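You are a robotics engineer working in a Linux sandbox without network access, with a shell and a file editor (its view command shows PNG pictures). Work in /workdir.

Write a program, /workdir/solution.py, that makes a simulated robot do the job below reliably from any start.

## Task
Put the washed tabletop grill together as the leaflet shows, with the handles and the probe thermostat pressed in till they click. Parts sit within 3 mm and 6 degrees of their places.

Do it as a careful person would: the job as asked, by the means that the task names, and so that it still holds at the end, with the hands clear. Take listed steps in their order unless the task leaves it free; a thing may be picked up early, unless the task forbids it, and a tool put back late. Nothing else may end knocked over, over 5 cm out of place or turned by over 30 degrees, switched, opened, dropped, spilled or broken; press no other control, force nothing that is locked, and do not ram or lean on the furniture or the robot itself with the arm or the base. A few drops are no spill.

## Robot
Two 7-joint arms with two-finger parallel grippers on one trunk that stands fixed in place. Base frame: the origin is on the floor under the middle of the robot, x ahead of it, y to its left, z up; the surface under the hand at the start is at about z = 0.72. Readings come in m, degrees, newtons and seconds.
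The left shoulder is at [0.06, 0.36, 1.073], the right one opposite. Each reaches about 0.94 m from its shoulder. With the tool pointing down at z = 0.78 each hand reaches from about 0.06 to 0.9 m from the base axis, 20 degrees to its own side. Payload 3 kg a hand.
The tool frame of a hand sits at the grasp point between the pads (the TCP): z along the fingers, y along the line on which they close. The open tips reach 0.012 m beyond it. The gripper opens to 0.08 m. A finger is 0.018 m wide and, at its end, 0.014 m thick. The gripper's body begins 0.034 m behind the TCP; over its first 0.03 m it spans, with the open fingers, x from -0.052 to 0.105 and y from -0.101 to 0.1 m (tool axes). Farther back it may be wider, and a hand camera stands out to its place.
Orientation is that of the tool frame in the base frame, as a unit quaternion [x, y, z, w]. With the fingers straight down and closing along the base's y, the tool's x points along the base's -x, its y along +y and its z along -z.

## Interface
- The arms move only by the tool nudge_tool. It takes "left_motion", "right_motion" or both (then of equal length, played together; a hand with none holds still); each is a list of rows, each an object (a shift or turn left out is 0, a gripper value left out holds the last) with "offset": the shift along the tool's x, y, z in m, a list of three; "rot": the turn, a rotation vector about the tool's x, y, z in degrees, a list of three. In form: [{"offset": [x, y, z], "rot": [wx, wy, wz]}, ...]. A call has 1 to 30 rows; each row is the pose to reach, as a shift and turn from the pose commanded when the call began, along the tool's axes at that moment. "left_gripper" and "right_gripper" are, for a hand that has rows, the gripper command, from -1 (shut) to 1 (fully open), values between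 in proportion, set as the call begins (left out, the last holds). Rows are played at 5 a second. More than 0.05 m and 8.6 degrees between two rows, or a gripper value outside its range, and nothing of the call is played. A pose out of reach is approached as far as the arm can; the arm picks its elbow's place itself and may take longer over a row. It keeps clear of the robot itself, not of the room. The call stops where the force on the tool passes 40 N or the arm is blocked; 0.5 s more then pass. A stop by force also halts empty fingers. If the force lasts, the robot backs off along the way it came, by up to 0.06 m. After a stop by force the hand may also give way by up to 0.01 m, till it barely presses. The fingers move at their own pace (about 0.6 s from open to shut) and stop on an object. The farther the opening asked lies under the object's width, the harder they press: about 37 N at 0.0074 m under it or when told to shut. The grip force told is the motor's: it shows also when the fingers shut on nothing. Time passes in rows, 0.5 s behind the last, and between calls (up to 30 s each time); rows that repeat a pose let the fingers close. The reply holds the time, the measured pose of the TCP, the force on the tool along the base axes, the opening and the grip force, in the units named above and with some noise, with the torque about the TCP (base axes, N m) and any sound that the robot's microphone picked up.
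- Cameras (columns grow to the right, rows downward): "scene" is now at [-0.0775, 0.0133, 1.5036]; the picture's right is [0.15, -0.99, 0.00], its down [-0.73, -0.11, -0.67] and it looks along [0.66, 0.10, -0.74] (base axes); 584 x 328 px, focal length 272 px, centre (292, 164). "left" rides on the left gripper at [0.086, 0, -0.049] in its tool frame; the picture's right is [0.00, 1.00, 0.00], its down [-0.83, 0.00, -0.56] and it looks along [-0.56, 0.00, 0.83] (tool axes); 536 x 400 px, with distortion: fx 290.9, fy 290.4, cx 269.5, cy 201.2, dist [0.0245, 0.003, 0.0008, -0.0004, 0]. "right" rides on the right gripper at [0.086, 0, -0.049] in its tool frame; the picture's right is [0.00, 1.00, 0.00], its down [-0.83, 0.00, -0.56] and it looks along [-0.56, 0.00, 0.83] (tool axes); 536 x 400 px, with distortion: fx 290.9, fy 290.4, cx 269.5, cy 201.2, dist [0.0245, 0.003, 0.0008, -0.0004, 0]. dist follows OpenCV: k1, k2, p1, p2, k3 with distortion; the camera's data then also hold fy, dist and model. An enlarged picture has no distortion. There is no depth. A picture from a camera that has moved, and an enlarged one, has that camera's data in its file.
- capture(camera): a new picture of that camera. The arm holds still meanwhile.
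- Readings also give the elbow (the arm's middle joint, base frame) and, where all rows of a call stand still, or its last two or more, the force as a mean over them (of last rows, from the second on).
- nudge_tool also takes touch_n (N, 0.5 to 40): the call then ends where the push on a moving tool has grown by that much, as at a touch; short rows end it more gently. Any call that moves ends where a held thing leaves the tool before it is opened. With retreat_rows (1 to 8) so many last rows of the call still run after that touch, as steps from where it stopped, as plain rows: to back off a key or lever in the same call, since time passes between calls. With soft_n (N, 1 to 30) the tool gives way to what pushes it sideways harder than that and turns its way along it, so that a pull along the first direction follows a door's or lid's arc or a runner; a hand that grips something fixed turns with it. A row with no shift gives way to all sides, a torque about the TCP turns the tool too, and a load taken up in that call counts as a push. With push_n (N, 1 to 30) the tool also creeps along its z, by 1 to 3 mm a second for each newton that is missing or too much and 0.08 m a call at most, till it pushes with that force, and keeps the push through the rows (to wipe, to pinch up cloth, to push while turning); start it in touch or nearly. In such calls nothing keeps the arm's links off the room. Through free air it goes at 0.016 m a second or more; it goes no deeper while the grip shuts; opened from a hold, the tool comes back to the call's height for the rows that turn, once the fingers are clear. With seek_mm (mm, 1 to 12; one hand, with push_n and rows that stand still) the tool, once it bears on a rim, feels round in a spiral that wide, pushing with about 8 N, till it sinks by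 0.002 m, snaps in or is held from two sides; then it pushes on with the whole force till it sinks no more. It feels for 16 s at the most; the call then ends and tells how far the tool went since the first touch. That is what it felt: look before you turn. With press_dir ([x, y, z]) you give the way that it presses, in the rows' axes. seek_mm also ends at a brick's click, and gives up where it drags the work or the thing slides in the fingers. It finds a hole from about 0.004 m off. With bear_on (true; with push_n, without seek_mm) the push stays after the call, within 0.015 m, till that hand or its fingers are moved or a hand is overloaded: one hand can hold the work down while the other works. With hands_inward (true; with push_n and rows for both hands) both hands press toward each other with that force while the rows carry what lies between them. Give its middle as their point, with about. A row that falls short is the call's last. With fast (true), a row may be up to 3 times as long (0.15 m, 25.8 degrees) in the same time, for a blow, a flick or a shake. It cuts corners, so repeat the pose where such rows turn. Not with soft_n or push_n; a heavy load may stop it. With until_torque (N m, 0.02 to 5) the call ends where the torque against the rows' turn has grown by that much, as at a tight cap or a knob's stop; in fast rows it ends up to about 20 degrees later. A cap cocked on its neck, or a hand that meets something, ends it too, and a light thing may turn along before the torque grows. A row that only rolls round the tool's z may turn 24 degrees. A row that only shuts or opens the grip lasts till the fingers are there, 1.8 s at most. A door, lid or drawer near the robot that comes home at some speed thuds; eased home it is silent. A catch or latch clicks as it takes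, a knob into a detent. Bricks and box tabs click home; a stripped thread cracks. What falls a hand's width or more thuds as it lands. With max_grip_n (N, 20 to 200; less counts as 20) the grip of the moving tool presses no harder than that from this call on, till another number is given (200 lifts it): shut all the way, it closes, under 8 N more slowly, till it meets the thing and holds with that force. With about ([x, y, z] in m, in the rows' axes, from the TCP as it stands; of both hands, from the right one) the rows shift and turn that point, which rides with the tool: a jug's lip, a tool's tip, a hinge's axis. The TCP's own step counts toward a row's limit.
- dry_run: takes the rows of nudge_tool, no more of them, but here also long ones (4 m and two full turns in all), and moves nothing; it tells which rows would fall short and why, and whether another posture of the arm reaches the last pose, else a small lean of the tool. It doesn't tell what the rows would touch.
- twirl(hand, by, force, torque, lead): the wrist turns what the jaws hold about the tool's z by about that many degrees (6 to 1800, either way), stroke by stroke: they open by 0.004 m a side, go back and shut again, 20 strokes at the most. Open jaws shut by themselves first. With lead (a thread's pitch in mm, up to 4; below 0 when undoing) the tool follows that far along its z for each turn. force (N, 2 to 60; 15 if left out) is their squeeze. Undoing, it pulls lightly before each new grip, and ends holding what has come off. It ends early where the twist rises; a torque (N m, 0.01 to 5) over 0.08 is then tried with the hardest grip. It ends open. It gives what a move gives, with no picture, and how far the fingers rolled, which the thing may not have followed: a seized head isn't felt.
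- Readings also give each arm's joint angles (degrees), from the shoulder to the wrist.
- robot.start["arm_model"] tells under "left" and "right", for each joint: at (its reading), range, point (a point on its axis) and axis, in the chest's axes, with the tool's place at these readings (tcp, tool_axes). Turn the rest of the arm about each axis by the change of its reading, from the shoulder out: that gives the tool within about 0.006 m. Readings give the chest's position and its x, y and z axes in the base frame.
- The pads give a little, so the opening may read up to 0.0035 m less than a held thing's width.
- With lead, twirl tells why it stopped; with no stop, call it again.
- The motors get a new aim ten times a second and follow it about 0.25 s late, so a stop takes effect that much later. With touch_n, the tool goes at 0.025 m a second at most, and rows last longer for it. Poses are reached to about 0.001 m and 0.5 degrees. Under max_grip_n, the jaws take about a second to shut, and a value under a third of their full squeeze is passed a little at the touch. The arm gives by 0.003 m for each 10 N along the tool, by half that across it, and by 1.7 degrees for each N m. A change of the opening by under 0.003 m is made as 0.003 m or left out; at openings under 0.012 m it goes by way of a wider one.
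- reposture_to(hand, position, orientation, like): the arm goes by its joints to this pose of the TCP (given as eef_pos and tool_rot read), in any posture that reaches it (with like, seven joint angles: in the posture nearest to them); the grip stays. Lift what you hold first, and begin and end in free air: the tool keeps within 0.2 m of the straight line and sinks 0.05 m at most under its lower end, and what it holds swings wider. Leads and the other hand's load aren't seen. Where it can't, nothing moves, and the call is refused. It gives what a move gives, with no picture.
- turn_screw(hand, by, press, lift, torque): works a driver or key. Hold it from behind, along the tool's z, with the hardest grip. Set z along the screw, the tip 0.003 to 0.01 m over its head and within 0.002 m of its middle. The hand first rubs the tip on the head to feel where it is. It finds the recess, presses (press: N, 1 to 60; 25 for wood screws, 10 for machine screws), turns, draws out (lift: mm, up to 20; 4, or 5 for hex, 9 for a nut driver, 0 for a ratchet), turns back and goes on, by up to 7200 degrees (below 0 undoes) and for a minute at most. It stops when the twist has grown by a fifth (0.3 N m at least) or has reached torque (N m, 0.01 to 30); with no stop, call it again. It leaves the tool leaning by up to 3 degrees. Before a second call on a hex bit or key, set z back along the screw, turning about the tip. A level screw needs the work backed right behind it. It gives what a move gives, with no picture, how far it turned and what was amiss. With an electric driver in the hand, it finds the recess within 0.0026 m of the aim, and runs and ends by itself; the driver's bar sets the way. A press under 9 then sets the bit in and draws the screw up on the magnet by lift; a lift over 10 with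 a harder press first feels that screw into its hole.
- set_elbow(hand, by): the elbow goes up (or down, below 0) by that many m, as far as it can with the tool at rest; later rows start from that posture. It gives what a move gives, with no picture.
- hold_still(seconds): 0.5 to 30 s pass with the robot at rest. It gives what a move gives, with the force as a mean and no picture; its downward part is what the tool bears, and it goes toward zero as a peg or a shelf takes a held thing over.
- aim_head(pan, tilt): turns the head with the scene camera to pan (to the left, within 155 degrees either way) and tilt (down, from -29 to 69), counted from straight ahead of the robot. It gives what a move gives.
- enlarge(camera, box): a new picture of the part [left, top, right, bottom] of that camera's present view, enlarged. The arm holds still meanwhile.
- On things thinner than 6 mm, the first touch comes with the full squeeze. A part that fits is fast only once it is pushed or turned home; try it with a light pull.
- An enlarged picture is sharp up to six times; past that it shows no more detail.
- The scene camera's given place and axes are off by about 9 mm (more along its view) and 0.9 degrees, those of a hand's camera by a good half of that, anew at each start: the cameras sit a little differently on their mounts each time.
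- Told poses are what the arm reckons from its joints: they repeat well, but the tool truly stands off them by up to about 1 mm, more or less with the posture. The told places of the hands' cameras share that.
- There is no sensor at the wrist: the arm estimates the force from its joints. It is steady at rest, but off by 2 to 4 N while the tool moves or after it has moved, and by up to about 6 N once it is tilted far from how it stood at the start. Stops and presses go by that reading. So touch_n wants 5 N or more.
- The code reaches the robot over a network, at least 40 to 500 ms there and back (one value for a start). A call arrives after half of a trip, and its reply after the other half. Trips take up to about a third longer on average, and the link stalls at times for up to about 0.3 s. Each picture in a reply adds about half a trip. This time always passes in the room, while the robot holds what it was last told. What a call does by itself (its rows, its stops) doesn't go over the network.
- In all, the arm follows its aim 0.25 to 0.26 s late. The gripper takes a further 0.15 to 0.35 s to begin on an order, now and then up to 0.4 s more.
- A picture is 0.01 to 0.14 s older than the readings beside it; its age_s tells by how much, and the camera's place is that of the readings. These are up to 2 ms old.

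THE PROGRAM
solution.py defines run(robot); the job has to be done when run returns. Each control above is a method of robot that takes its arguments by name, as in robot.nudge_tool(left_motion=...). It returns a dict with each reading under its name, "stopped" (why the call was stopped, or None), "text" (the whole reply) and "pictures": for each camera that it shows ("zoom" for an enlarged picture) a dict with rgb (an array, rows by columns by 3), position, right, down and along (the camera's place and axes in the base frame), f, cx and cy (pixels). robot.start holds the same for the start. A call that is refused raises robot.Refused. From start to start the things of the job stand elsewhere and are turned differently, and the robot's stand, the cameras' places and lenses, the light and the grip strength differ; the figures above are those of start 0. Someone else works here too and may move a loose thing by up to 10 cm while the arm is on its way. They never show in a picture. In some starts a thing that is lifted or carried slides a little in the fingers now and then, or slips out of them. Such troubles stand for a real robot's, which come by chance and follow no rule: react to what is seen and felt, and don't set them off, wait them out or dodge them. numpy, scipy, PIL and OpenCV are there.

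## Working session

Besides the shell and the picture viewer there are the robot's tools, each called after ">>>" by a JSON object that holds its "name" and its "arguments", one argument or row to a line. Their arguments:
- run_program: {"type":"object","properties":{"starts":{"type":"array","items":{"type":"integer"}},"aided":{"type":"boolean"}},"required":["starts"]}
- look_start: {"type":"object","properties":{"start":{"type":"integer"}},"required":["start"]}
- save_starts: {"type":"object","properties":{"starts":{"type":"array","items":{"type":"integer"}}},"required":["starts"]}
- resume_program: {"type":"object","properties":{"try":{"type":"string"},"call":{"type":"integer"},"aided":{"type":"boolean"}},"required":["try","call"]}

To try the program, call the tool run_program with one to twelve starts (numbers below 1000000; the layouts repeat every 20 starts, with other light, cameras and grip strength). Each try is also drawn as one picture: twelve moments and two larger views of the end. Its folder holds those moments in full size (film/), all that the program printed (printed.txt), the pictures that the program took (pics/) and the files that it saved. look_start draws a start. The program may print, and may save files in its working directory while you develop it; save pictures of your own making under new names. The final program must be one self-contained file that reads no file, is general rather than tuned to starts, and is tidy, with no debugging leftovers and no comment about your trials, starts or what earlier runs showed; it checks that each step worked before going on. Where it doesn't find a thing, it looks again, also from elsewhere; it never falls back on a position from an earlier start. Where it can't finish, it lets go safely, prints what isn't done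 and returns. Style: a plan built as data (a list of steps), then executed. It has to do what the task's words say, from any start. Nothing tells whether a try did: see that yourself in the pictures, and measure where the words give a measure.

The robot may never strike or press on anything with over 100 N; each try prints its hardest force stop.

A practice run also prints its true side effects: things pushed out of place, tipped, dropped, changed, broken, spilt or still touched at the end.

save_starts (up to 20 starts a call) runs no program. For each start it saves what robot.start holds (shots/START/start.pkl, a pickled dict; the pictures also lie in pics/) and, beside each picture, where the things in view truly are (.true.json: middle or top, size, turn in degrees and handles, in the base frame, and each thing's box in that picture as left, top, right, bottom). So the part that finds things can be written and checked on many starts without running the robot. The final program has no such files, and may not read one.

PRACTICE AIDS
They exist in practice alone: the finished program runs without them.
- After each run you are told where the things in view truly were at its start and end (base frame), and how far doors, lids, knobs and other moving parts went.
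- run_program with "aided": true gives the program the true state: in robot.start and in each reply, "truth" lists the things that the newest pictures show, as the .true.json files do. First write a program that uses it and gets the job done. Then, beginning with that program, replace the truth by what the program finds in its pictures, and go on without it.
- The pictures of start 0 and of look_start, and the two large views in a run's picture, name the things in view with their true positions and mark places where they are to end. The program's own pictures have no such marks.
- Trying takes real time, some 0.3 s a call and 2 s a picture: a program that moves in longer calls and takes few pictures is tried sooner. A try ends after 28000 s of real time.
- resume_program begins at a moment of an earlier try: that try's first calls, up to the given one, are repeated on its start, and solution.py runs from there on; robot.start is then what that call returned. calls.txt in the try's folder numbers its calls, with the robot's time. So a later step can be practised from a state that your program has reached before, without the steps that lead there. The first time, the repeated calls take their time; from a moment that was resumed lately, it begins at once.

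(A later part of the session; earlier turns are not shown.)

```bash
cd /workdir && ls && grep -h "TRY\|SKIP\|^ST \|INHAND" runs/014_start*/log.txt | head -150
```

```text
dev.py
exp
mk
mont.py
pics
py
rect.py
runs
shots
solution.py
src
start0
tmp
TRY -1 22 12 0 depth [-0.4 -0.7  0.5]
ST open gap 13.3 grip 0.0 F [-1.5  2.6 -0.9] T [-0.27 -0.1  -0.15] q [-16.  30.   3. 138.  64.  -0.  20.]
ST shut gap 6.3 grip 29.2 F [1.1 2.6 3.2] T [-0.26  0.28 -0.17] q [-15.  30.   2. 138.  63.   1.  21.]
ST lift gap 6.6 grip 29.3 F [-2.9  2.6 -6.5] T [-0.23  0.13 -0.27] q [-11.  25.  -3. 141.  59.   3.  25.]
INHAND 0.63 [-1.5 -0.3 -6.8  3.9  3.3  0.7]
ST shake gap 5.9 grip 29.3 F [-2.4  1.7 -6.3] T [-0.27  0.09 -0.24] q [ -9.  25.  -5. 141.  57.   4.  27.]
SKIP -1 20
SKIP -1 26
SKIP -1 26
SKIP -1 32
TRY 1 0 12 0 depth [-0.3 -0.2  0.7]
ST open gap 14.3 grip 0.2 F [-0.9  1.3  0.8] T [-0.08  0.21  0.04] q [-21.  48.   6.  95.  -8.  50. -94.]
ST shut gap 6.3 grip 28.5 F [-3.1  1.2  1.8] T [ 0.02 -0.24  0.06] q [-21.  47.   6.  96.  -8.  49. -94.]
ST lift gap 8.4 grip 29.5 F [-0.5  0.5 -4.9] T [ 0.02 -0.38 -0.03] q [-21.  44.   6.  96.  -8.  51. -94.]
INHAND 0.45 [  3.7   1.3 -11.8   0.5  -8.3  -0.6]
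ST shake gap 5.6 grip 29.2 F [-0.8  1.1 -3.9] T [-0.06 -0.09 -0.04] q [-22.  44.   6.  97.  -8.  51. -94.]
TRY 1 0 19 0 depth [0.5 0.4 1.6]
ST open gap 13.6 grip 0.2 F [-1.1  1.3  1.9] T [-0.07 -0.    0.  ] q [-21.  51.   6.  88.  -8.  60. -93.]
ST shut gap 8.0 grip 29.1 F [-0.7  1.4  3.6] T [-0.18 -0.25  0.07] q [-21.  50.   6.  89.  -8.  59. -93.]
ST lift gap 9.1 grip 28.9 F [-0.9 -0.1 -4.7] T [ 0.19 -0.33 -0.04] q [-21.  48.   6.  89.  -8.  62. -93.]
INHAND 0.38 [  4.1   1.  -12.4   0.9  -8.1  -0.4]
ST shake gap 0.0 grip 22.3 F [0.1 0.7 0. ] T [-0.05  0.21  0.03] q [-21.  48.   6.  90.  -8.  60. -93.]
TRY 1 0 0 0 depth [-0.3  0.8 -0.9]
ST open gap 10.9 grip 0.1 F [-0.1  0.9 -0.4] T [ 0.01  0.09 -0.07] q [-23.  42.   7. 108.  -9.  30. -93.]
ST shut gap 3.8 grip 29.3 F [-0.1  0.3  0.8] T [-0.12  0.11 -0.15] q [-23.  42.   7. 109.  -9.  30. -93.]
ST lift gap 5.6 grip 28.9 F [-1.7 -0.6 -4.4] T [ 0.07 -0.46 -0.25] q [-24.  39.   7. 110.  -9.  32. -93.]
INHAND 0.89 [ 0.2 -0.1 -1.4 -0.2 -0.5  0. ]
ST shake gap 5.3 grip 29.0 F [-0.2  1.1 -5.5] T [ 0.02 -0.2  -0.17] q [-24.  39.   7. 110.  -9.  32. -93.]
SKIP -1 12
SKIP -1 20
SKIP -1 26
SKIP -1 26
SKIP -1 32
TRY 1 0 12 0 depth [0.2 0.1 0.5]
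ST open gap 13.7 grip 0.2 F [-0.4  1.   0.7] T [-0.11  0.03 -0.08] q [  -8.   31.  -14.  131.    8.   30. -112.]
ST shut gap 6.1 grip 31.8 F [0.  1.6 2.7] T [-0.32 -0.49 -0.06] q [  -8.   31.  -14.  132.    8.   30. -112.]
ST lift gap 7.6 grip 30.9 F [-0.5 -0.5 -4.6] T [-0.04 -0.44 -0.06] q [  -7.   27.  -15.  132.    7.   34. -111.]
INHAND 0.90 [ 0.1 -0.4 13.4 -0.7 10.8  0.1]
ST shake gap 7.3 grip 31.4 F [ 0.1 -0.5 -3.7] T [-0.05 -0.22 -0.13] q [  -8.   27.  -14.  133.    6.   32. -111.]
TRY 1 0 19 0 depth [0.3 0.1 1.7]
ST open gap 13.7 grip 0.1 F [ 0.   0.2 -1. ] T [-0.12  0.03  0.02] q [  -8.   33.  -13.  126.    4.   40. -108.]
ST shut gap 7.6 grip 30.6 F [ 2.2 -0.1  1. ] T [-0.15 -0.27 -0.2 ] q [  -8.   33.  -13.  126.    4.   40. -108.]
ST lift gap 7.6 grip 31.3 F [ 0.2 -0.7 -6.1] T [-0.02 -0.33 -0.05] q [  -8.   30.  -14.  126.    3.   43. -108.]
INHAND 0.75 [-2.2 -1.1  0.6 -0.5  2.9  0.5]
ST shake gap 0.0 grip 24.4 F [-0.1 -1.2  0.1] T [ 0.08 -0.05 -0.1 ] q [  -9.   30.  -13.  127.    3.   42. -108.]
TRY 1 0 0 0 depth [ 0.2  0.8 -1. ]
ST open gap 10.9 grip 0.0 F [ 0.  -0.1 -1.7] T [-0.03  0.03 -0.09] q [ -17.   28.   -6.  139.   12.   13. -117.]
ST shut gap 3.9 grip 31.3 F [-0.2  0.5 -1.6] T [-0.26  0.17 -0.32] q [ -16.   28.   -6.  139.   12.   13. -117.]
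ST lift gap 5.6 grip 31.0 F [ 0.2 -0.2 -6.3] T [-0.08 -0.2  -0.1 ] q [ -15.   24.   -7.  140.   10.   16. -115.]
INHAND 0.81 [-0.  -0.5 -2.  -0.4 -1.1  0.3]
ST shake gap 5.3 grip 30.9 F [ 1.1  0.3 -5.2] T [-0.15 -0.15 -0.11] q [ -16.   24.   -7.  140.   10.   16. -115.]
TRY -1 22 12 0 depth [-0.   0.4  0.5]
ST open gap 13.4 grip 0.0 F [ 1.8 -0.3 -0.9] T [-0.06  0.19  0.01] q [-15.  26. -10. 143.  87.  11. -27.]
ST shut gap 5.5 grip 42.5 F [0.1 0.1 5.3] T [ 0.12  0.56 -0.06] q [-14.  26. -11. 144.  84.  11. -24.]
ST lift gap 5.5 grip 43.7 F [ 0.   0.1 -6.9] T [ 0.07  0.43 -0.24] q [-13.  21. -13. 147.  77.  11. -18.]
INHAND 0.88 [ 0.9  0.9  2.8 -0.3 -4.   0.1]
ST shake gap 5.3 grip 42.9 F [ 0.6  0.4 -7.6] T [-0.02  0.35 -0.22] q [-12.  21. -13. 147.  76.  11. -17.]
SKIP -1 20
TRY -1 22 26 0 depth [-0.2  0.   3.8]
ST open gap 17.2 grip 0.1 F [ 1.3  2.1 -0.9] T [-0.13  0.08 -0.09] q [-18.  26. -12. 142. 115.  22. -59.]
ST shut gap 10.3 grip 42.6 F [0.3 1.8 3.8] T [-0.08  0.39 -0.18] q [-18.  26. -12. 142. 114.  22. -58.]
ST lift gap 10.3 grip 42.8 F [-0.4  0.5 -7.6] T [ 0.08  0.33 -0.  ] q [-18.  21. -12. 145. 110.  21. -54.]
INHAND 0.84 [ 1.4  0.3 -0.7  0.2 -1.  -0. ]
ST shake gap 10.1 grip 43.3 F [-0.6  2.2 -6.9] T [-0.2   0.3  -0.25] q [-18.  21. -12. 145. 109.  20. -53.]
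TRY -1 22 26 1.5 depth [-0.3 -0.8  4.4]
ST open gap 17.0 grip 0.0 F [ 0.7  1.3 -0.9] T [-0.05  0.16 -0.11] q [-18.  26. -13. 142. 115.  23. -58.]
ST shut gap 10.5 grip 43.2 F [-1.8  1.5  1.1] T [-0.24  0.44 -0.15] q [-18.  26. -13. 143. 114.  22. -58.]
ST lift gap 10.5 grip 42.6 F [-0.2  0.8 -7. ] T [ 0.14  0.36 -0.11] q [-18.  21. -13. 145. 110.  21. -54.]
INHAND 0.85 [ 1.4  0.3 -0.6  0.2 -0.2  0.1]
ST shake gap 10.5 grip 43.4 F [-1.5  0.8 -6.2] T [ 0.11  0.18 -0.26] q [-18.  21. -13. 145. 109.  21. -53.]
SKIP -1 32
TRY 1 0 12 0 depth [  0.7   0.7 -10.6]
ST open gap 13.4 grip 0.2 F [ 0.2  0.6 -0.4] T [ 0.11  0.07 -0.16] q [  -3.   36.  -16.  118.    5.   38. -119.]
ST shut gap 0.0 grip 29.6 F [0.6 1.3 2.2] T [ 0.16  0.08 -0.03] q [  -3.   36.  -16.  118.    5.   38. -119.]
ST lift gap 0.0 grip 29.0 F [ 0.6  0.7 -1.1] T [ 0.19  0.15 -0.28] q [  -2.   33.  -16.  119.    4.   40. -119.]
INHAND 0.40 [ 5.6  2.8 -9.2  4.1 -4.9 -1.1]
ST shake gap 0.0 grip 29.1 F [ 0.3  0.1 -0.8] T [ 0.19  0.15 -0.18] q [  -3.   32.  -16.  119.    4.   40. -118.]
TRY 1 0 19 0 depth [-0.7 -0.2  3.8]
ST open gap 14.1 grip 0.2 F [-0.1  2.9 -0.8] T [-0.2   0.11  0.05] q [  -3.   40.  -16.  114.    3.   45. -117.]
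ST shut gap 4.6 grip 43.0 F [ 0.6  1.  -0.4] T [-0.01 -0.55  0.01] q [  -3.   39.  -15.  114.    3.   44. -117.]
ST lift gap 4.6 grip 43.1 F [-0.2  0.8 -7.2] T [ 0.1  -0.34 -0.13] q [  -2.   36.  -16.  115.    2.   47. -116.]
INHAND 0.09 [ 10.    1.9 -33.3   0.9 -21.6  -1.2]
ST shake gap 4.2 grip 43.0 F [ 0.7  1.7 -7.8] T [-0.09 -0.18 -0.08] q [  -3.   36.  -15.  115.    2.   46. -116.]
TRY 1 0 0 0 depth [ 0.2  0.2 -0.6]
ST open gap 11.3 grip 0.0 F [-1.3  0.1 -0.3] T [ 0.2  -0.27  0.03] q [ -11.   34.   -8.  126.   12.   21. -128.]
ST shut gap 4.0 grip 42.6 F [0.2 0.5 0.3] T [-0.17 -0.13 -0.01] q [ -11.   34.   -8.  127.   12.   20. -128.]
ST lift gap 4.0 grip 42.7 F [ 0.8  0.6 -5.7] T [-0.03 -0.43 -0.15] q [ -11.   30.   -9.  128.   12.   22. -127.]
INHAND 0.87 [-0.4  0.3  3.4 -0.3  2.8 -0.3]
ST shake gap 4.0 grip 42.7 F [-0.7  0.6 -6.8] T [-0.01 -0.46 -0.1 ] q [ -11.   30.   -8.  128.   10.   23. -126.]
```

```bash
cd /workdir && wc -l src/* exp/*.py && cat exp/e7.py
```

```text
   111 src/a_head.py
   146 src/b_shape.py
   214 src/c_parts.py
   268 src/d_vision.py
   264 src/e_arm.py
    85 src/f_kinds.py
   104 src/g_bench.py
    88 src/h_planning.py
   455 src/i_job.py
    28 src/j_plan.py
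    54 exp/base0.py
    32 exp/base1.py
    24 exp/cal.py
    18 exp/cal2.py
    10 exp/e1.py
    28 exp/e2.py
    18 exp/e3.py
    36 exp/e4.py
    25 exp/e5.py
    26 exp/e6.py
    17 exp/e7.py
    43 exp/find1.py
    34 exp/find2.py
    21 exp/m_f.py
    38 exp/m_h.py
   104 exp/m_p.py
    57 exp/plan1.py
    23 exp/probe.py
    12 exp/probe2.py
    22 exp/rank.py
    22 exp/refit.py
    12 exp/sheet.py
     7 exp/t.py
     9 exp/t1.py
    16 exp/t2.py
    42 exp/t3.py
    24 exp/t4.py
   127 exp/trace.py
     7 exp/truth.py
    18 exp/util.py
  2689 total
def run(robot):
    robot=G['r']=Proxy(robot); G['t0']=time.time(); job=Job(robot); job.park(); H=job.find_housing(); job.bench=Bench(H); a=job.arms[1]
    H=job.calibrate_hand(a,H,spread(20,20,3,.1,.1,5)); B=job.bench=Bench(H); job.survey([PLATE]); part=B.parts[0]; back=part.pose[0,0]>0
    def state(tag): log('ST',tag,'gap %.1f grip %.1f'%(a.opening,a.reply['left_gripper_force']),'F',a.force,'T',np.array(a.reply['left_wrist_torque'])@part.pose[:3,:3],'q',a.angles.round())
    for rim,y,r,bk in ((-1,22,12,0),(-1,22,20,0),(-1,22,26,0),(-1,22,26,1.5),(-1,22,32,0),(1,0,12,0),(1,0,19,0),(1,0,0,0)):
        gap=(4*np.cos(np.radians(r))+14*np.sin(np.radians(r)))+7
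        best=min((turn(z=90*(rim<0)*2)@mm(79,y*-1*(rim<0),20)@turn(z=yaw)@DOWN@turn(x=ro)@mm(z=-5) for yaw,ro in((-90,r),(90,-r))),key=lambda h:a.strain(part.pose@h))
        if np.isinf(a.strain(part.pose@best)): log('SKIP',rim,r); continue
        job.travel(a,part.pose@best@BACK_OFF,gap)
        v=a.picture(apply(part.pose,PLATE.shape.frame)); part.pose=best_fit(PLATE.shape,part.pose,[v],spread(3,3,1,1,1,2),3,[]).pose; tool=part.pose@best
        a.settle(tool@mm(z=-30)); a.feel(tool@mm(z=-8),7,4); a.feel(tool@mm(z=8),5); log('TRY',rim,y,r,bk,'depth',rel(tool,a.pose)[:3])
        if bk: a.move(a.pose@mm(z=-bk),speed=.1)
        state('open'); a.set_gap(0); state('shut'); p=a.pose
        a.go(mm(z=25)@p,speed=.15,rest=3); state('lift')
        v=a.picture(apply(mm(z=25)@part.pose,PLATE.shape.frame)); f=_fit(PLATE.shape,mm(z=25)@part.pose,[v],spread(2,2,2,2,6,2,mm(79*rim,0,20))); log('INHAND %.2f'%f.score,rel(mm(z=25)@part.pose,f.pose))
        a.play([mm(z=z)@p for z in(35,15,35,15,35,15,25,25,25,25)]); state('shake')
        a.feel(p,8,2); a.set_gap(gap); a.move(a.pose@BACK_OFF,speed=.4)
```

```bash
cd /workdir && cat src/a_head.py src/b_shape.py src/c_parts.py
```

```text
"""Assembles the tabletop grill shown on the leaflet.

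Every part is known by its shape. The hand cameras find it on the table, measure it in the fingers and measure the
place where it belongs; the steps of the leaflet are the list PLAN at the end of this file.
Lengths are in metres and angles in degrees, except that shapes and their places are given in millimetres.
"""
import functools
import itertools
import re
from dataclasses import dataclass, field

import cv2
import numpy as np
from scipy.linalg import block_diag
from scipy.ndimage import gaussian_filter1d
from scipy.spatial.transform import Rotation

MM = 0.001
X, Y, Z = np.eye(3)
OPEN = 80.0             # the widest opening of a hand, mm
TABLE_HEIGHT = 0.72


class Trouble(Exception):
    """A step did not go as planned."""


class Lost(Trouble):
    """A part is not where it should be."""

    def __init__(self, part, how):
        super().__init__("the %s %s" % (part.kind.name, how))
        self.part = part


# ---------------------------------------------------------------------------------------------------------- poses

def turn(x=0.0, y=0.0, z=0.0):
    """The pose of a pure turn, given as a rotation vector in degrees."""
    pose = np.eye(4)
    pose[:3, :3] = cv2.Rodrigues(np.radians([float(x), float(y), float(z)]))[0]
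    return pose


def shift(x=0.0, y=0.0, z=0.0):
    pose = np.eye(4)
    pose[:3, 3] = x, y, z
    return pose


def mm(x=0.0, y=0.0, z=0.0):
    return shift(x * MM, y * MM, z * MM)


def inv(pose):
    out = np.eye(4)
    out[:3, :3] = pose[:3, :3].T
    out[:3, 3] = -pose[:3, :3].T @ pose[:3, 3]
    return out


def apply(pose, points):
    return np.asarray(points) @ pose[:3, :3].T + pose[:3, 3]


def unit(v):
    return v / np.maximum(np.linalg.norm(v, axis=-1, keepdims=True), 1e-12)


def as_pose(step):
    """The pose for six numbers: a shift and a rotation vector in radians."""
    return shift(*step[:3]) @ turn(*np.degrees(step[3:6]))


def as_step(pose):
    return np.r_[pose[:3, 3], Rotation.from_matrix(pose[:3, :3]).as_rotvec()]


def apart(a, b):
    """The distance and the angle between two poses."""
    step = as_step(inv(a) @ b)
    return np.linalg.norm(step[:3]), np.degrees(np.linalg.norm(step[3:]))


def heading(pose):
    return np.degrees(np.arctan2(pose[1, 0], pose[0, 0]))


def lean(pose):
    return np.degrees(np.arccos(np.clip(abs(pose[2, 2]), 0, 1)))


def spread(x, y, z, roll, pitch, yaw, about=np.eye(4)):
    """How far a pose may be off: millimetres along, and degrees round, the axes of a frame given in that pose."""
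    axes, point = about[:3, :3], about[:3, 3]
    steps = np.block([[axes, np.cross(point, axes.T).T], [np.zeros((3, 3)), axes]])
    return steps * np.r_[np.array([x, y, z]) * MM, np.radians([roll, pitch, yaw])]


def around(centre, radius):
    """Points that span the room round a centre."""
    return np.array(centre) + radius * np.vstack([np.eye(3), -np.eye(3)]) * (1, 1, 0.4)


def turns(*angles):
    return [turn(z=angle) for angle in angles]


DOWN = turn(y=180)


# --------------------------------------------------------------------------------------------------------- shapes

class Shape:
    """A rigid thing as points along its edges, and convex solids that hide what lies behind them.

    An edge with a radius stands for a round rod or a rounded corner, of which only the outline shows. An edge may
    have a side that is known to be the brighter one.
    """
    SIDES = 10

    def __init__(self, spacing=2.5):
        self.spacing = spacing
        self.edges = []
        self.planes = np.zeros((0, self.SIDES, 4))
        self.frame = np.zeros((0, 3))
        self.filling = np.zeros((0, 3))

    def add(self, points, tangents, radius=0.0, faces=((0, 0, 0), (0, 0, 0)), bright=(0, 0, 0), glare=0, mark=0):
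        rows = np.zeros((len(points), 18))
        rows[:, 0:3], rows[:, 3:6], rows[:, 6] = points * MM, tangents, radius * MM
        rows[:, 7:13], rows[:, 13:16], rows[:, 16], rows[:, 17] = np.ravel(faces), bright, glare, mark
        self.edges = np.vstack([self.edges, rows]) if len(self.edges) else rows

    def line(self, a, b, **look):
        a, b = np.array(a, float), np.array(b, float)
        length = np.linalg.norm(b - a)
        count = max(int(length / self.spacing + 0.37), min(3, int(length + 0.37)), 1)
        self.add(a + np.outer((np.arange(count) + 0.5) / count, b - a), unit(b - a), **look)

    def loop(self, corners, inside=0, **look):
        """A closed flat outline; inside is 1 where it encloses something brighter and -1 for something darker."""
        corners = np.array(corners, float)
        for a, b in zip(corners, np.roll(corners, -1, 0)):
            inward, along = corners.mean(0) - a, unit(b - a)
            self.line(a, b, bright=inside * unit(inward - along * (inward @ along)), **look)

    def rectangle(self, xs, ys, z, **look):
        self.loop([(xs[0], ys[0], z), (xs[1], ys[0], z), (xs[1], ys[1], z), (xs[0], ys[1], z)], **look)

    def circle(self, centre, size, axis=Z, inside=0, **look):
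        u = unit(np.cross(axis, Y))
        v = np.cross(axis, u)
        count = max(12, int(np.pi * size / self.spacing + 0.37))
        angle = np.arange(count)[:, None] * 2 * np.pi / count
        outward = np.cos(angle) * u + np.sin(angle) * v
        self.add(np.array(centre) + outward * size / 2, np.cross(axis, outward), bright=-inside * outward, **look)

    def prism(self, outline, depth):
        """A solid: a flat convex outline swept along the vector depth."""
        outline, depth = np.array(outline, float) * MM, np.array(depth, float) * MM
        corners = np.vstack([outline, outline + depth])
        normals = unit(np.vstack([np.cross(np.roll(outline, -1, 0) - outline, depth), -depth, depth]))
        anchors = np.vstack([outline, outline[0], outline[0] + depth])
        normals *= np.sign(np.sum(normals * (anchors - corners.mean(0)), 1, keepdims=True))
        planes = np.c_[normals, np.sum(normals * anchors, 1)]
        self.planes = np.concatenate([self.planes, planes[np.arange(self.SIDES) % len(planes)][None]])
        bottom, top = np.split(corners, 2)
        for a, b in zip([*bottom, *top, *bottom], [*np.roll(bottom, 1, 0), *np.roll(top, 1, 0), *top]):
            self.frame = np.vstack([self.frame, np.linspace(a, b, int(np.linalg.norm(b - a) / 0.008) + 2)])
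        self.filling = np.vstack([self.filling, 0.6 * corners + 0.4 * corners.mean(0)])

    def block(self, xs, ys, zs):
        self.prism([(xs[0], ys[0], zs[0]), (xs[1], ys[0], zs[0]), (xs[1], ys[1], zs[0]), (xs[0], ys[1], zs[0])],
                   (0, 0, zs[1] - zs[0]))

    def rod(self, a, b, size, **look):
        a, b = np.array(a, float), np.array(b, float)
        along = unit(b - a)
        u = unit(np.cross(along, X if abs(along[0]) < 0.9 else Y))
        angle = np.arange(8)[:, None] * np.pi / 4
        self.prism(a + size / 2 * (np.cos(angle) * u + np.sin(angle) * np.cross(along, u)), b - a)
        self.line(a, b, radius=size / 2, **look)

    def box(self, xs, ys, zs, rounding=0.0, **look):
        """A solid box with its twelve edges."""
        self.block(*[(low + 0.3 * rounding, high - 0.3 * rounding) for low, high in (xs, ys, zs)])
        inner = np.array([xs, ys, zs], float) + (rounding, -rounding)
        for axis, i, j in itertools.product(range(3), range(2), range(2)):
            u, v = (axis + 1) % 3, (axis + 2) % 3
            ends = np.zeros((2, 3))
            ends[:, axis], ends[:, u], ends[:, v] = inner[axis], inner[u, i], inner[v, j]
            faces = np.eye(3)[u] * (2 * i - 1), np.eye(3)[v] * (2 * j - 1)
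            self.line(*ends, radius=rounding, faces=faces, **look)

    def outline(self, eye):
        """The edges as they face an eye in the shape's frame: points, tangents, brighter sides and marks."""
        e = self.edges
        sharp = e[e[:, 6] == 0]
        parts = [np.c_[sharp[:, 0:6], sharp[:, 13:16], sharp[:, 17]]]
        e = e[e[:, 6] > 0]
        ray = eye - e[:, 0:3]
        ray -= e[:, 3:6] * np.sum(ray * e[:, 3:6], 1, keepdims=True)
        sine = np.minimum(e[:, 6:7] / np.maximum(np.linalg.norm(ray, axis=1, keepdims=True), 1e-9), 1)
        for side in (1, -1):
            outward = side * np.cross(e[:, 3:6], unit(ray)) * np.sqrt(1 - sine ** 2) + unit(ray) * sine
            shows = (np.sum(outward * e[:, 7:10], 1) >= 0) & (np.sum(outward * e[:, 10:13], 1) >= 0)
            rows = np.c_[e[:, 0:3] + outward * e[:, 6:7], e[:, 3:6], -outward * e[:, 16:17], e[:, 17]]
            parts.append(rows[shows])
        rows = np.vstack(parts)
        return rows[:, 0:3], rows[:, 3:6], rows[:, 6:9], rows[:, 9]

    def hides(self, eye, points, margin):
        """Which of the points, given in the shape's frame, are hidden from the eye by the solids grown by margin."""
        if not len(self.planes) or not len(points) or self.beside(np.vstack([eye, points])):
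            return np.zeros(len(points), bool)
        normals = self.planes[..., :3]
        room = (self.planes[..., 3] + margin - normals @ eye)[..., None]
        rate = normals @ (points - eye).T
        rate[np.abs(rate) < 1e-12] = 1e-12
        at = room / rate
        enters = np.where(rate < 0, at, 0).max(1)
        leaves = np.where(rate > 0, at, 1).min(1)
        return (enters < leaves).any(0)

    def bounds(self):
        return np.array([self.frame.min(0), self.frame.max(0)])

    def middle(self):
        return self.bounds.mean(0)

    def size(self):
        return np.linalg.norm(self.bounds[1] - self.bounds[0])

    def beside(self, points):
        """Whether all the points lie beyond one side of the shape's bounds."""
        return np.any(points.min(0) > self.bounds[1] + MM) or np.any(points.max(0) < self.bounds[0] - MM)

    def distance(self, points, most):
        """How far the nearest of the points, given in the shape's frame, is from the solids; below zero within."""
        points = points[np.all((points > self.bounds[0] - most) & (points < self.bounds[1] + most), 1)]
        return (self.planes[..., :3] @ points.T - self.planes[..., 3:]).max(1).min(initial=most)


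def room_between(bodies, others, most=0.02):
    """The least distance between two lists of (shape, pose), as far as it is under most."""
    for (a, pose_a), (b, pose_b) in itertools.product(bodies, others):
        if np.linalg.norm(apply(pose_a, a.middle) - apply(pose_b, b.middle)) < (a.size + b.size) / 2 + most:
            relative = inv(pose_a) @ pose_b
            most = min(most, a.distance(apply(relative, b.frame), max(most, 0)),
                       b.distance(apply(inv(relative), a.frame), max(most, 0)))
    return most


def housing_shape():
    s = Shape(3)
    s.rectangle((-78, 78), (-118, 118), 62)
    s.rectangle((-78, 78), (-118, 118), 38.2)
    s.rectangle((84.85, 93.15), (-121.5, 121.5), 62, inside=-1)
    s.rectangle((-97, -81), (-16, 16), 62, inside=-1)
    s.loop([(-100, -39, 9.4), (-100, 39, 9.4), (-100, 39, 34.1), (-100, -39, 34.1)])
    s.box((-104, -100), (-108, -68), (10, 38))
    s.circle((-104, -88, 24), 8, axis=X)
    s.block((-80, 80), (-120, 120), (4, 38))
    for side in (1, -1):
        s.line((-93, 140 * side, 62), (93, 140 * side, 62))
        s.line((100 * side, -133, 62), (100 * side, 133, 62))
        s.block((-96, 96), sorted((118 * side, 140 * side)), (4, 62))
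        s.block(sorted((78 * side, 100 * side)), (-136, 136), (4, 62))
        s.rectangle((-66.5, 76.5), (124.85 * side, 133.15 * side), 62, inside=-1)
        s.block((-48, 48), sorted((140 * side, 164 * side)), (38, 50))
        s.line((-48, 164 * side, 50), (48, 164 * side, 50))
        s.rod((12 * side, -74, 38), (12 * side, -74, 50), 6)
        s.circle((12 * side, -74, 53), 3.2)
        for end in (1, -1):
            s.line((48 * end, 140 * side, 50), (48 * end, 164 * side, 50))
            s.circle((34 * end, 153 * side, 50), 8.5, inside=-1)
            s.rod((55 * end, 95 * side, 38), (55 * end, 95 * side, 52), 8)
            s.circle((55 * end, 95 * side, 55), 4.8)
    return s


def chute_shape():
    s = Shape(1.5)
    s.block((-9, 9), (-20, 20), (24, 26))
    s.block((-5.1, 5.1), (-13, 13), (0, 24))
    s.rectangle((-9, 9), (-20, 20), 26, inside=1)
    s.rectangle((-5.3, 5.3), (-16.3, 16.3), 26, inside=-1)
    s.rectangle((-9, 9), (-20, 20), 24)
    s.rectangle((-5.1, 5.1), (-13, 13), 0)
    for i, j in itertools.product((1, -1), repeat=2):
        s.line((5.1 * i, 13 * j, 0), (7 * i, 15 * j, 24))
    return s


def reflector_shape():
    s = Shape(3)
    s.block((-70, 70), (-110, 110), (0, 1.3))
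    s.box((-1.5, 1.5), (-20, 20), (1.3, 19))
    s.rectangle((-70, 70), (-110, 110), 11)
    s.rectangle((-68, 68), (-108, 108), 11)
    s.rectangle((-70, 70), (-110, 110), 0)
    for side in (1, -1):
        s.block(sorted((70 * side, 68 * side)), (-110, 110), (0, 11))
        s.block((-70, 70), sorted((110 * side, 108 * side)), (0, 11))
        s.circle((12 * side, -74, 1.3), 9.2, mark=1)
        for end in (1, -1):
            s.circle((55 * side, 95 * end, 1.3), 10.8)
    return s


def insulator_shape():
    s = Shape(1.5)
    s.rod((0, 0, 0), (0, 0, 26), 18)
    for z in (0, 26):
        s.circle((0, 0, z), 18, inside=z > 0)
        s.circle((0, 0, z), 9, inside=-1)
    return s


def element_shape():
    s = Shape(2)
    s.box((-22, 22), (-12, 12), (0, 22))
    s.box((-11.7, 11.7), (147.5, 155.6), (0, 8.2))
    s.rod((-20, 153.4, 12.1), (20, 153.4, 12.1), 6.6, glare=-1)
    for side, x in ((1, 30.3), (-1, -34.1)):
        s.circle((12 * side, 0, 22), 7.4, inside=-1)
        s.rod((12 * side, 12, 12.1), (12 * side, 20, 12.1), 6.6, glare=-1)
        s.rod((17 * side, 27.2, 12.1), (26 * side, 32.9, 12.1), 6.6, glare=-1)
        s.rod((x, 47, 12.1), (x, 137, 12.1), 6.6, glare=-1)
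    return s


def plate_shape():
    s = Shape(3)
    s.block((-79.5, 81), (-120, 120), (10, 14))
    s.box((77, 81), (-120, 120), (10, 26))
    s.loop([(-72, 0, 14), (-50.7, 12.3, 14), (-50.7, -12.3, 14)], inside=1, mark=1)
    for side in (1, -1):
        s.box((-81, -77), sorted((12 * side, 120 * side)), (10, 26))
        s.box((-77, 77), sorted((116 * side, 120 * side)), (10, 26))
    return s


def handle_shape():
    s = Shape(2)
    s.box((-43, 43), (-8, 8), (34, 46), rounding=2.5, glare=-1)
    for side in (1, -1):
        s.rod((34 * side, 0, 12), (34 * side, 0, 34), 14, glare=-1)
        s.circle((34 * side, 0, 12), 14, inside=-1)
        s.block((34 * side - 2, 34 * side + 2), (-2, 2), (0, 12))
    return s


def side_guard_shape():
    s = Shape(2)
    s.prism([(-70, -1, 0), (70, -1, 0), (70, -1, 62), (-15, -1, 62), (-70, -1, 30)], (0, 2, 0))
    s.box((1, 13), (-1, 1), (62, 70), mark=1)
    s.box((63, 70), (-1, 1), (62, 70), mark=1)
    for y in (1, -1):
        for a, b in (((70, 20), (70, 62)), ((63, 62), (13, 62)), ((1, 62), (-15, 62)), ((-15, 62), (-70, 30)),
                     ((-70, 30), (-70, 20))):
            s.line((a[0], y, a[1]), (b[0], y, b[1]))
    return s


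def back_guard_shape():
    s = Shape(2.5)
    s.block((-120, 120), (-1, 1), (0, 70))
    for y in (1, -1):
        s.line((-120, y, 70), (120, y, 70))
        for x in (120, -120):
            s.line((x, y, 20), (x, y, 70), mark=1)
    return s


def warmer_shape():
    s = Shape(3)
    s.block((-23, 23), (-139, 139), (10, 11.5))
    for side in (1, -1):
        s.box(sorted((23 * side, 21.5 * side)), (-139, 139), (10, 20))
        s.box((-23, 23), sorted((139 * side, 137.5 * side)), (0, 11.5), mark=1)
    return s


def thermostat_shape():
    s = Shape(2)
    s.box((-60, 0), (-20, 20), (0, 28), rounding=4, glare=-1)
    s.rod((0, 0, 14), (33, 0, 14), 5)
    s.rod((-35.8, 0, 28), (-35.8, 0, 35.7), 30.3, glare=1)
    s.circle((-35.8, 0, 36.2), 29.8, inside=1, mark=1)
    s.rectangle((-35.8, -23.2), (-1.8, 1.8), 36.4, inside=-1, mark=1)
    return s


def cup_shape():
    s = Shape(2)
    s.block((-27, 48.4), (-35.3, 35.3), (0.8, 2.7))
    s.box((-31.4, -27.7), (-44, 44), (0, 26), rounding=0.8, glare=-1)
    s.box((-51.5, -29), (-10.7, 10.7), (14, 22.3), rounding=3, glare=-1, mark=1)
    s.line((49.5, -30, 19.5), (49.5, 30, 19.5), radius=0.5, faces=(X, Z), glare=-1)
    s.line((48, -30, 2), (48, 30, 2), radius=2, faces=(X, -Z), glare=-1)
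    for side in (1, -1):
        s.block((-27, 48.4), sorted((35.2 * side, 35.8 * side)), (2, 19.4))
        s.block(sorted((11.5 + 36.8 * side, 11.5 + 37.3 * side)), (-34, 34), (2, 19.4))
        s.line((-20, 34.9 * side, 19.7), (44, 34.9 * side, 19.7), bright=side * Y)
        s.line((11.5 + 36.5 * side, -30, 19.7), (11.5 + 36.5 * side, 30, 19.7), bright=side * X)
        s.line((-20, 36.5 * side, 19.5), (44, 36.5 * side, 19.5), radius=0.5, faces=(side * Y, Z), glare=-1)
        s.line((-20, 35 * side, 2), (44, 35 * side, 2), radius=2, faces=(side * Y, -Z), glare=-1)
        s.line((44, 31 * side, 3), (44, 31 * side, 19), radius=6, faces=(side * Y, X), glare=-1)
    return s


@functools.cache
def finger_shape(gap):
    """Both fingers in the tool's frame, at an opening in whole millimetres."""
    s = Shape(3)
    for side in (1, -1):
        near = gap / 2
        s.block((-9, 9), sorted((near * side, (near + 14) * side)), (-7, 12))
        s.prism([(-10.5, (near + y) * side, z) for y, z in ((1, -7), (15, -7), (28, -34), (6, -34))], (21, 0, 0))
    return s


def palm_shape():
    """The gripper's body, the box on its one side, the camera on its stalk, and the wrist."""
    s = Shape()
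    s.prism([(-20, -101, -33.5), (20, -101, -33.5), (33, -101, -110), (-33, -101, -110)], (0, 202, 0))
    s.block((-53, -20), (-18, 18), (-88, -44.5))
    s.block((68, 105), (-16, 16), (-88, -48.5))
    s.prism([(25, -7, -90), (70, -7, -62), (70, -7, -85), (25, -7, -112)], (0, 14, 0))
    s.block((-68, 68), (-68, 68), (-260, -107))
    return s


def surroundings_shape():
    """In the housing's frame: the leaflet's stand, the cloths, the wall at the left and the corner at the right."""
    s = Shape()
    s.prism([(237, -310, 0), (400, -310, 270), (400, -310, 0)], (0, 450, 0))
    s.block((228, 400), (140, 583), (0, 100))
    s.block((-500, 400), (583, 800), (0, 600))
    s.block((108, 400), (-900, -638), (0, 600))
    return s


def top_shape():
    """A level top that is wider than any reach."""
    s = Shape()
    s.block((-300, 300), (-700, 700), (-20, 0))
    return s


def pad_shape():
    """The outline of the black pads of the open hand, as its own camera sees them."""
    s = Shape(1)
    for side in (1, -1):
        near, far = (OPEN / 2 + 2.5) * side, (OPEN / 2 + 8.28) * side
        s.line((9.46, near, 8.52), (9.46, far - 0.7 * side, 8.52), bright=Z)
        s.line((9.46, far, 7.5), (9.46, far, -5.27), bright=side * Y)
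        s.line((8.5, far, -5.27), (-9.46, far, -5.27), bright=side * Y)
        s.line((-9.46, near, -5.27), (-9.46, far - side, -5.27), bright=-X)
    return s


HOUSING, PADS, PALM = housing_shape(), pad_shape(), palm_shape()
SURROUNDINGS, TOP = surroundings_shape(), top_shape()
```

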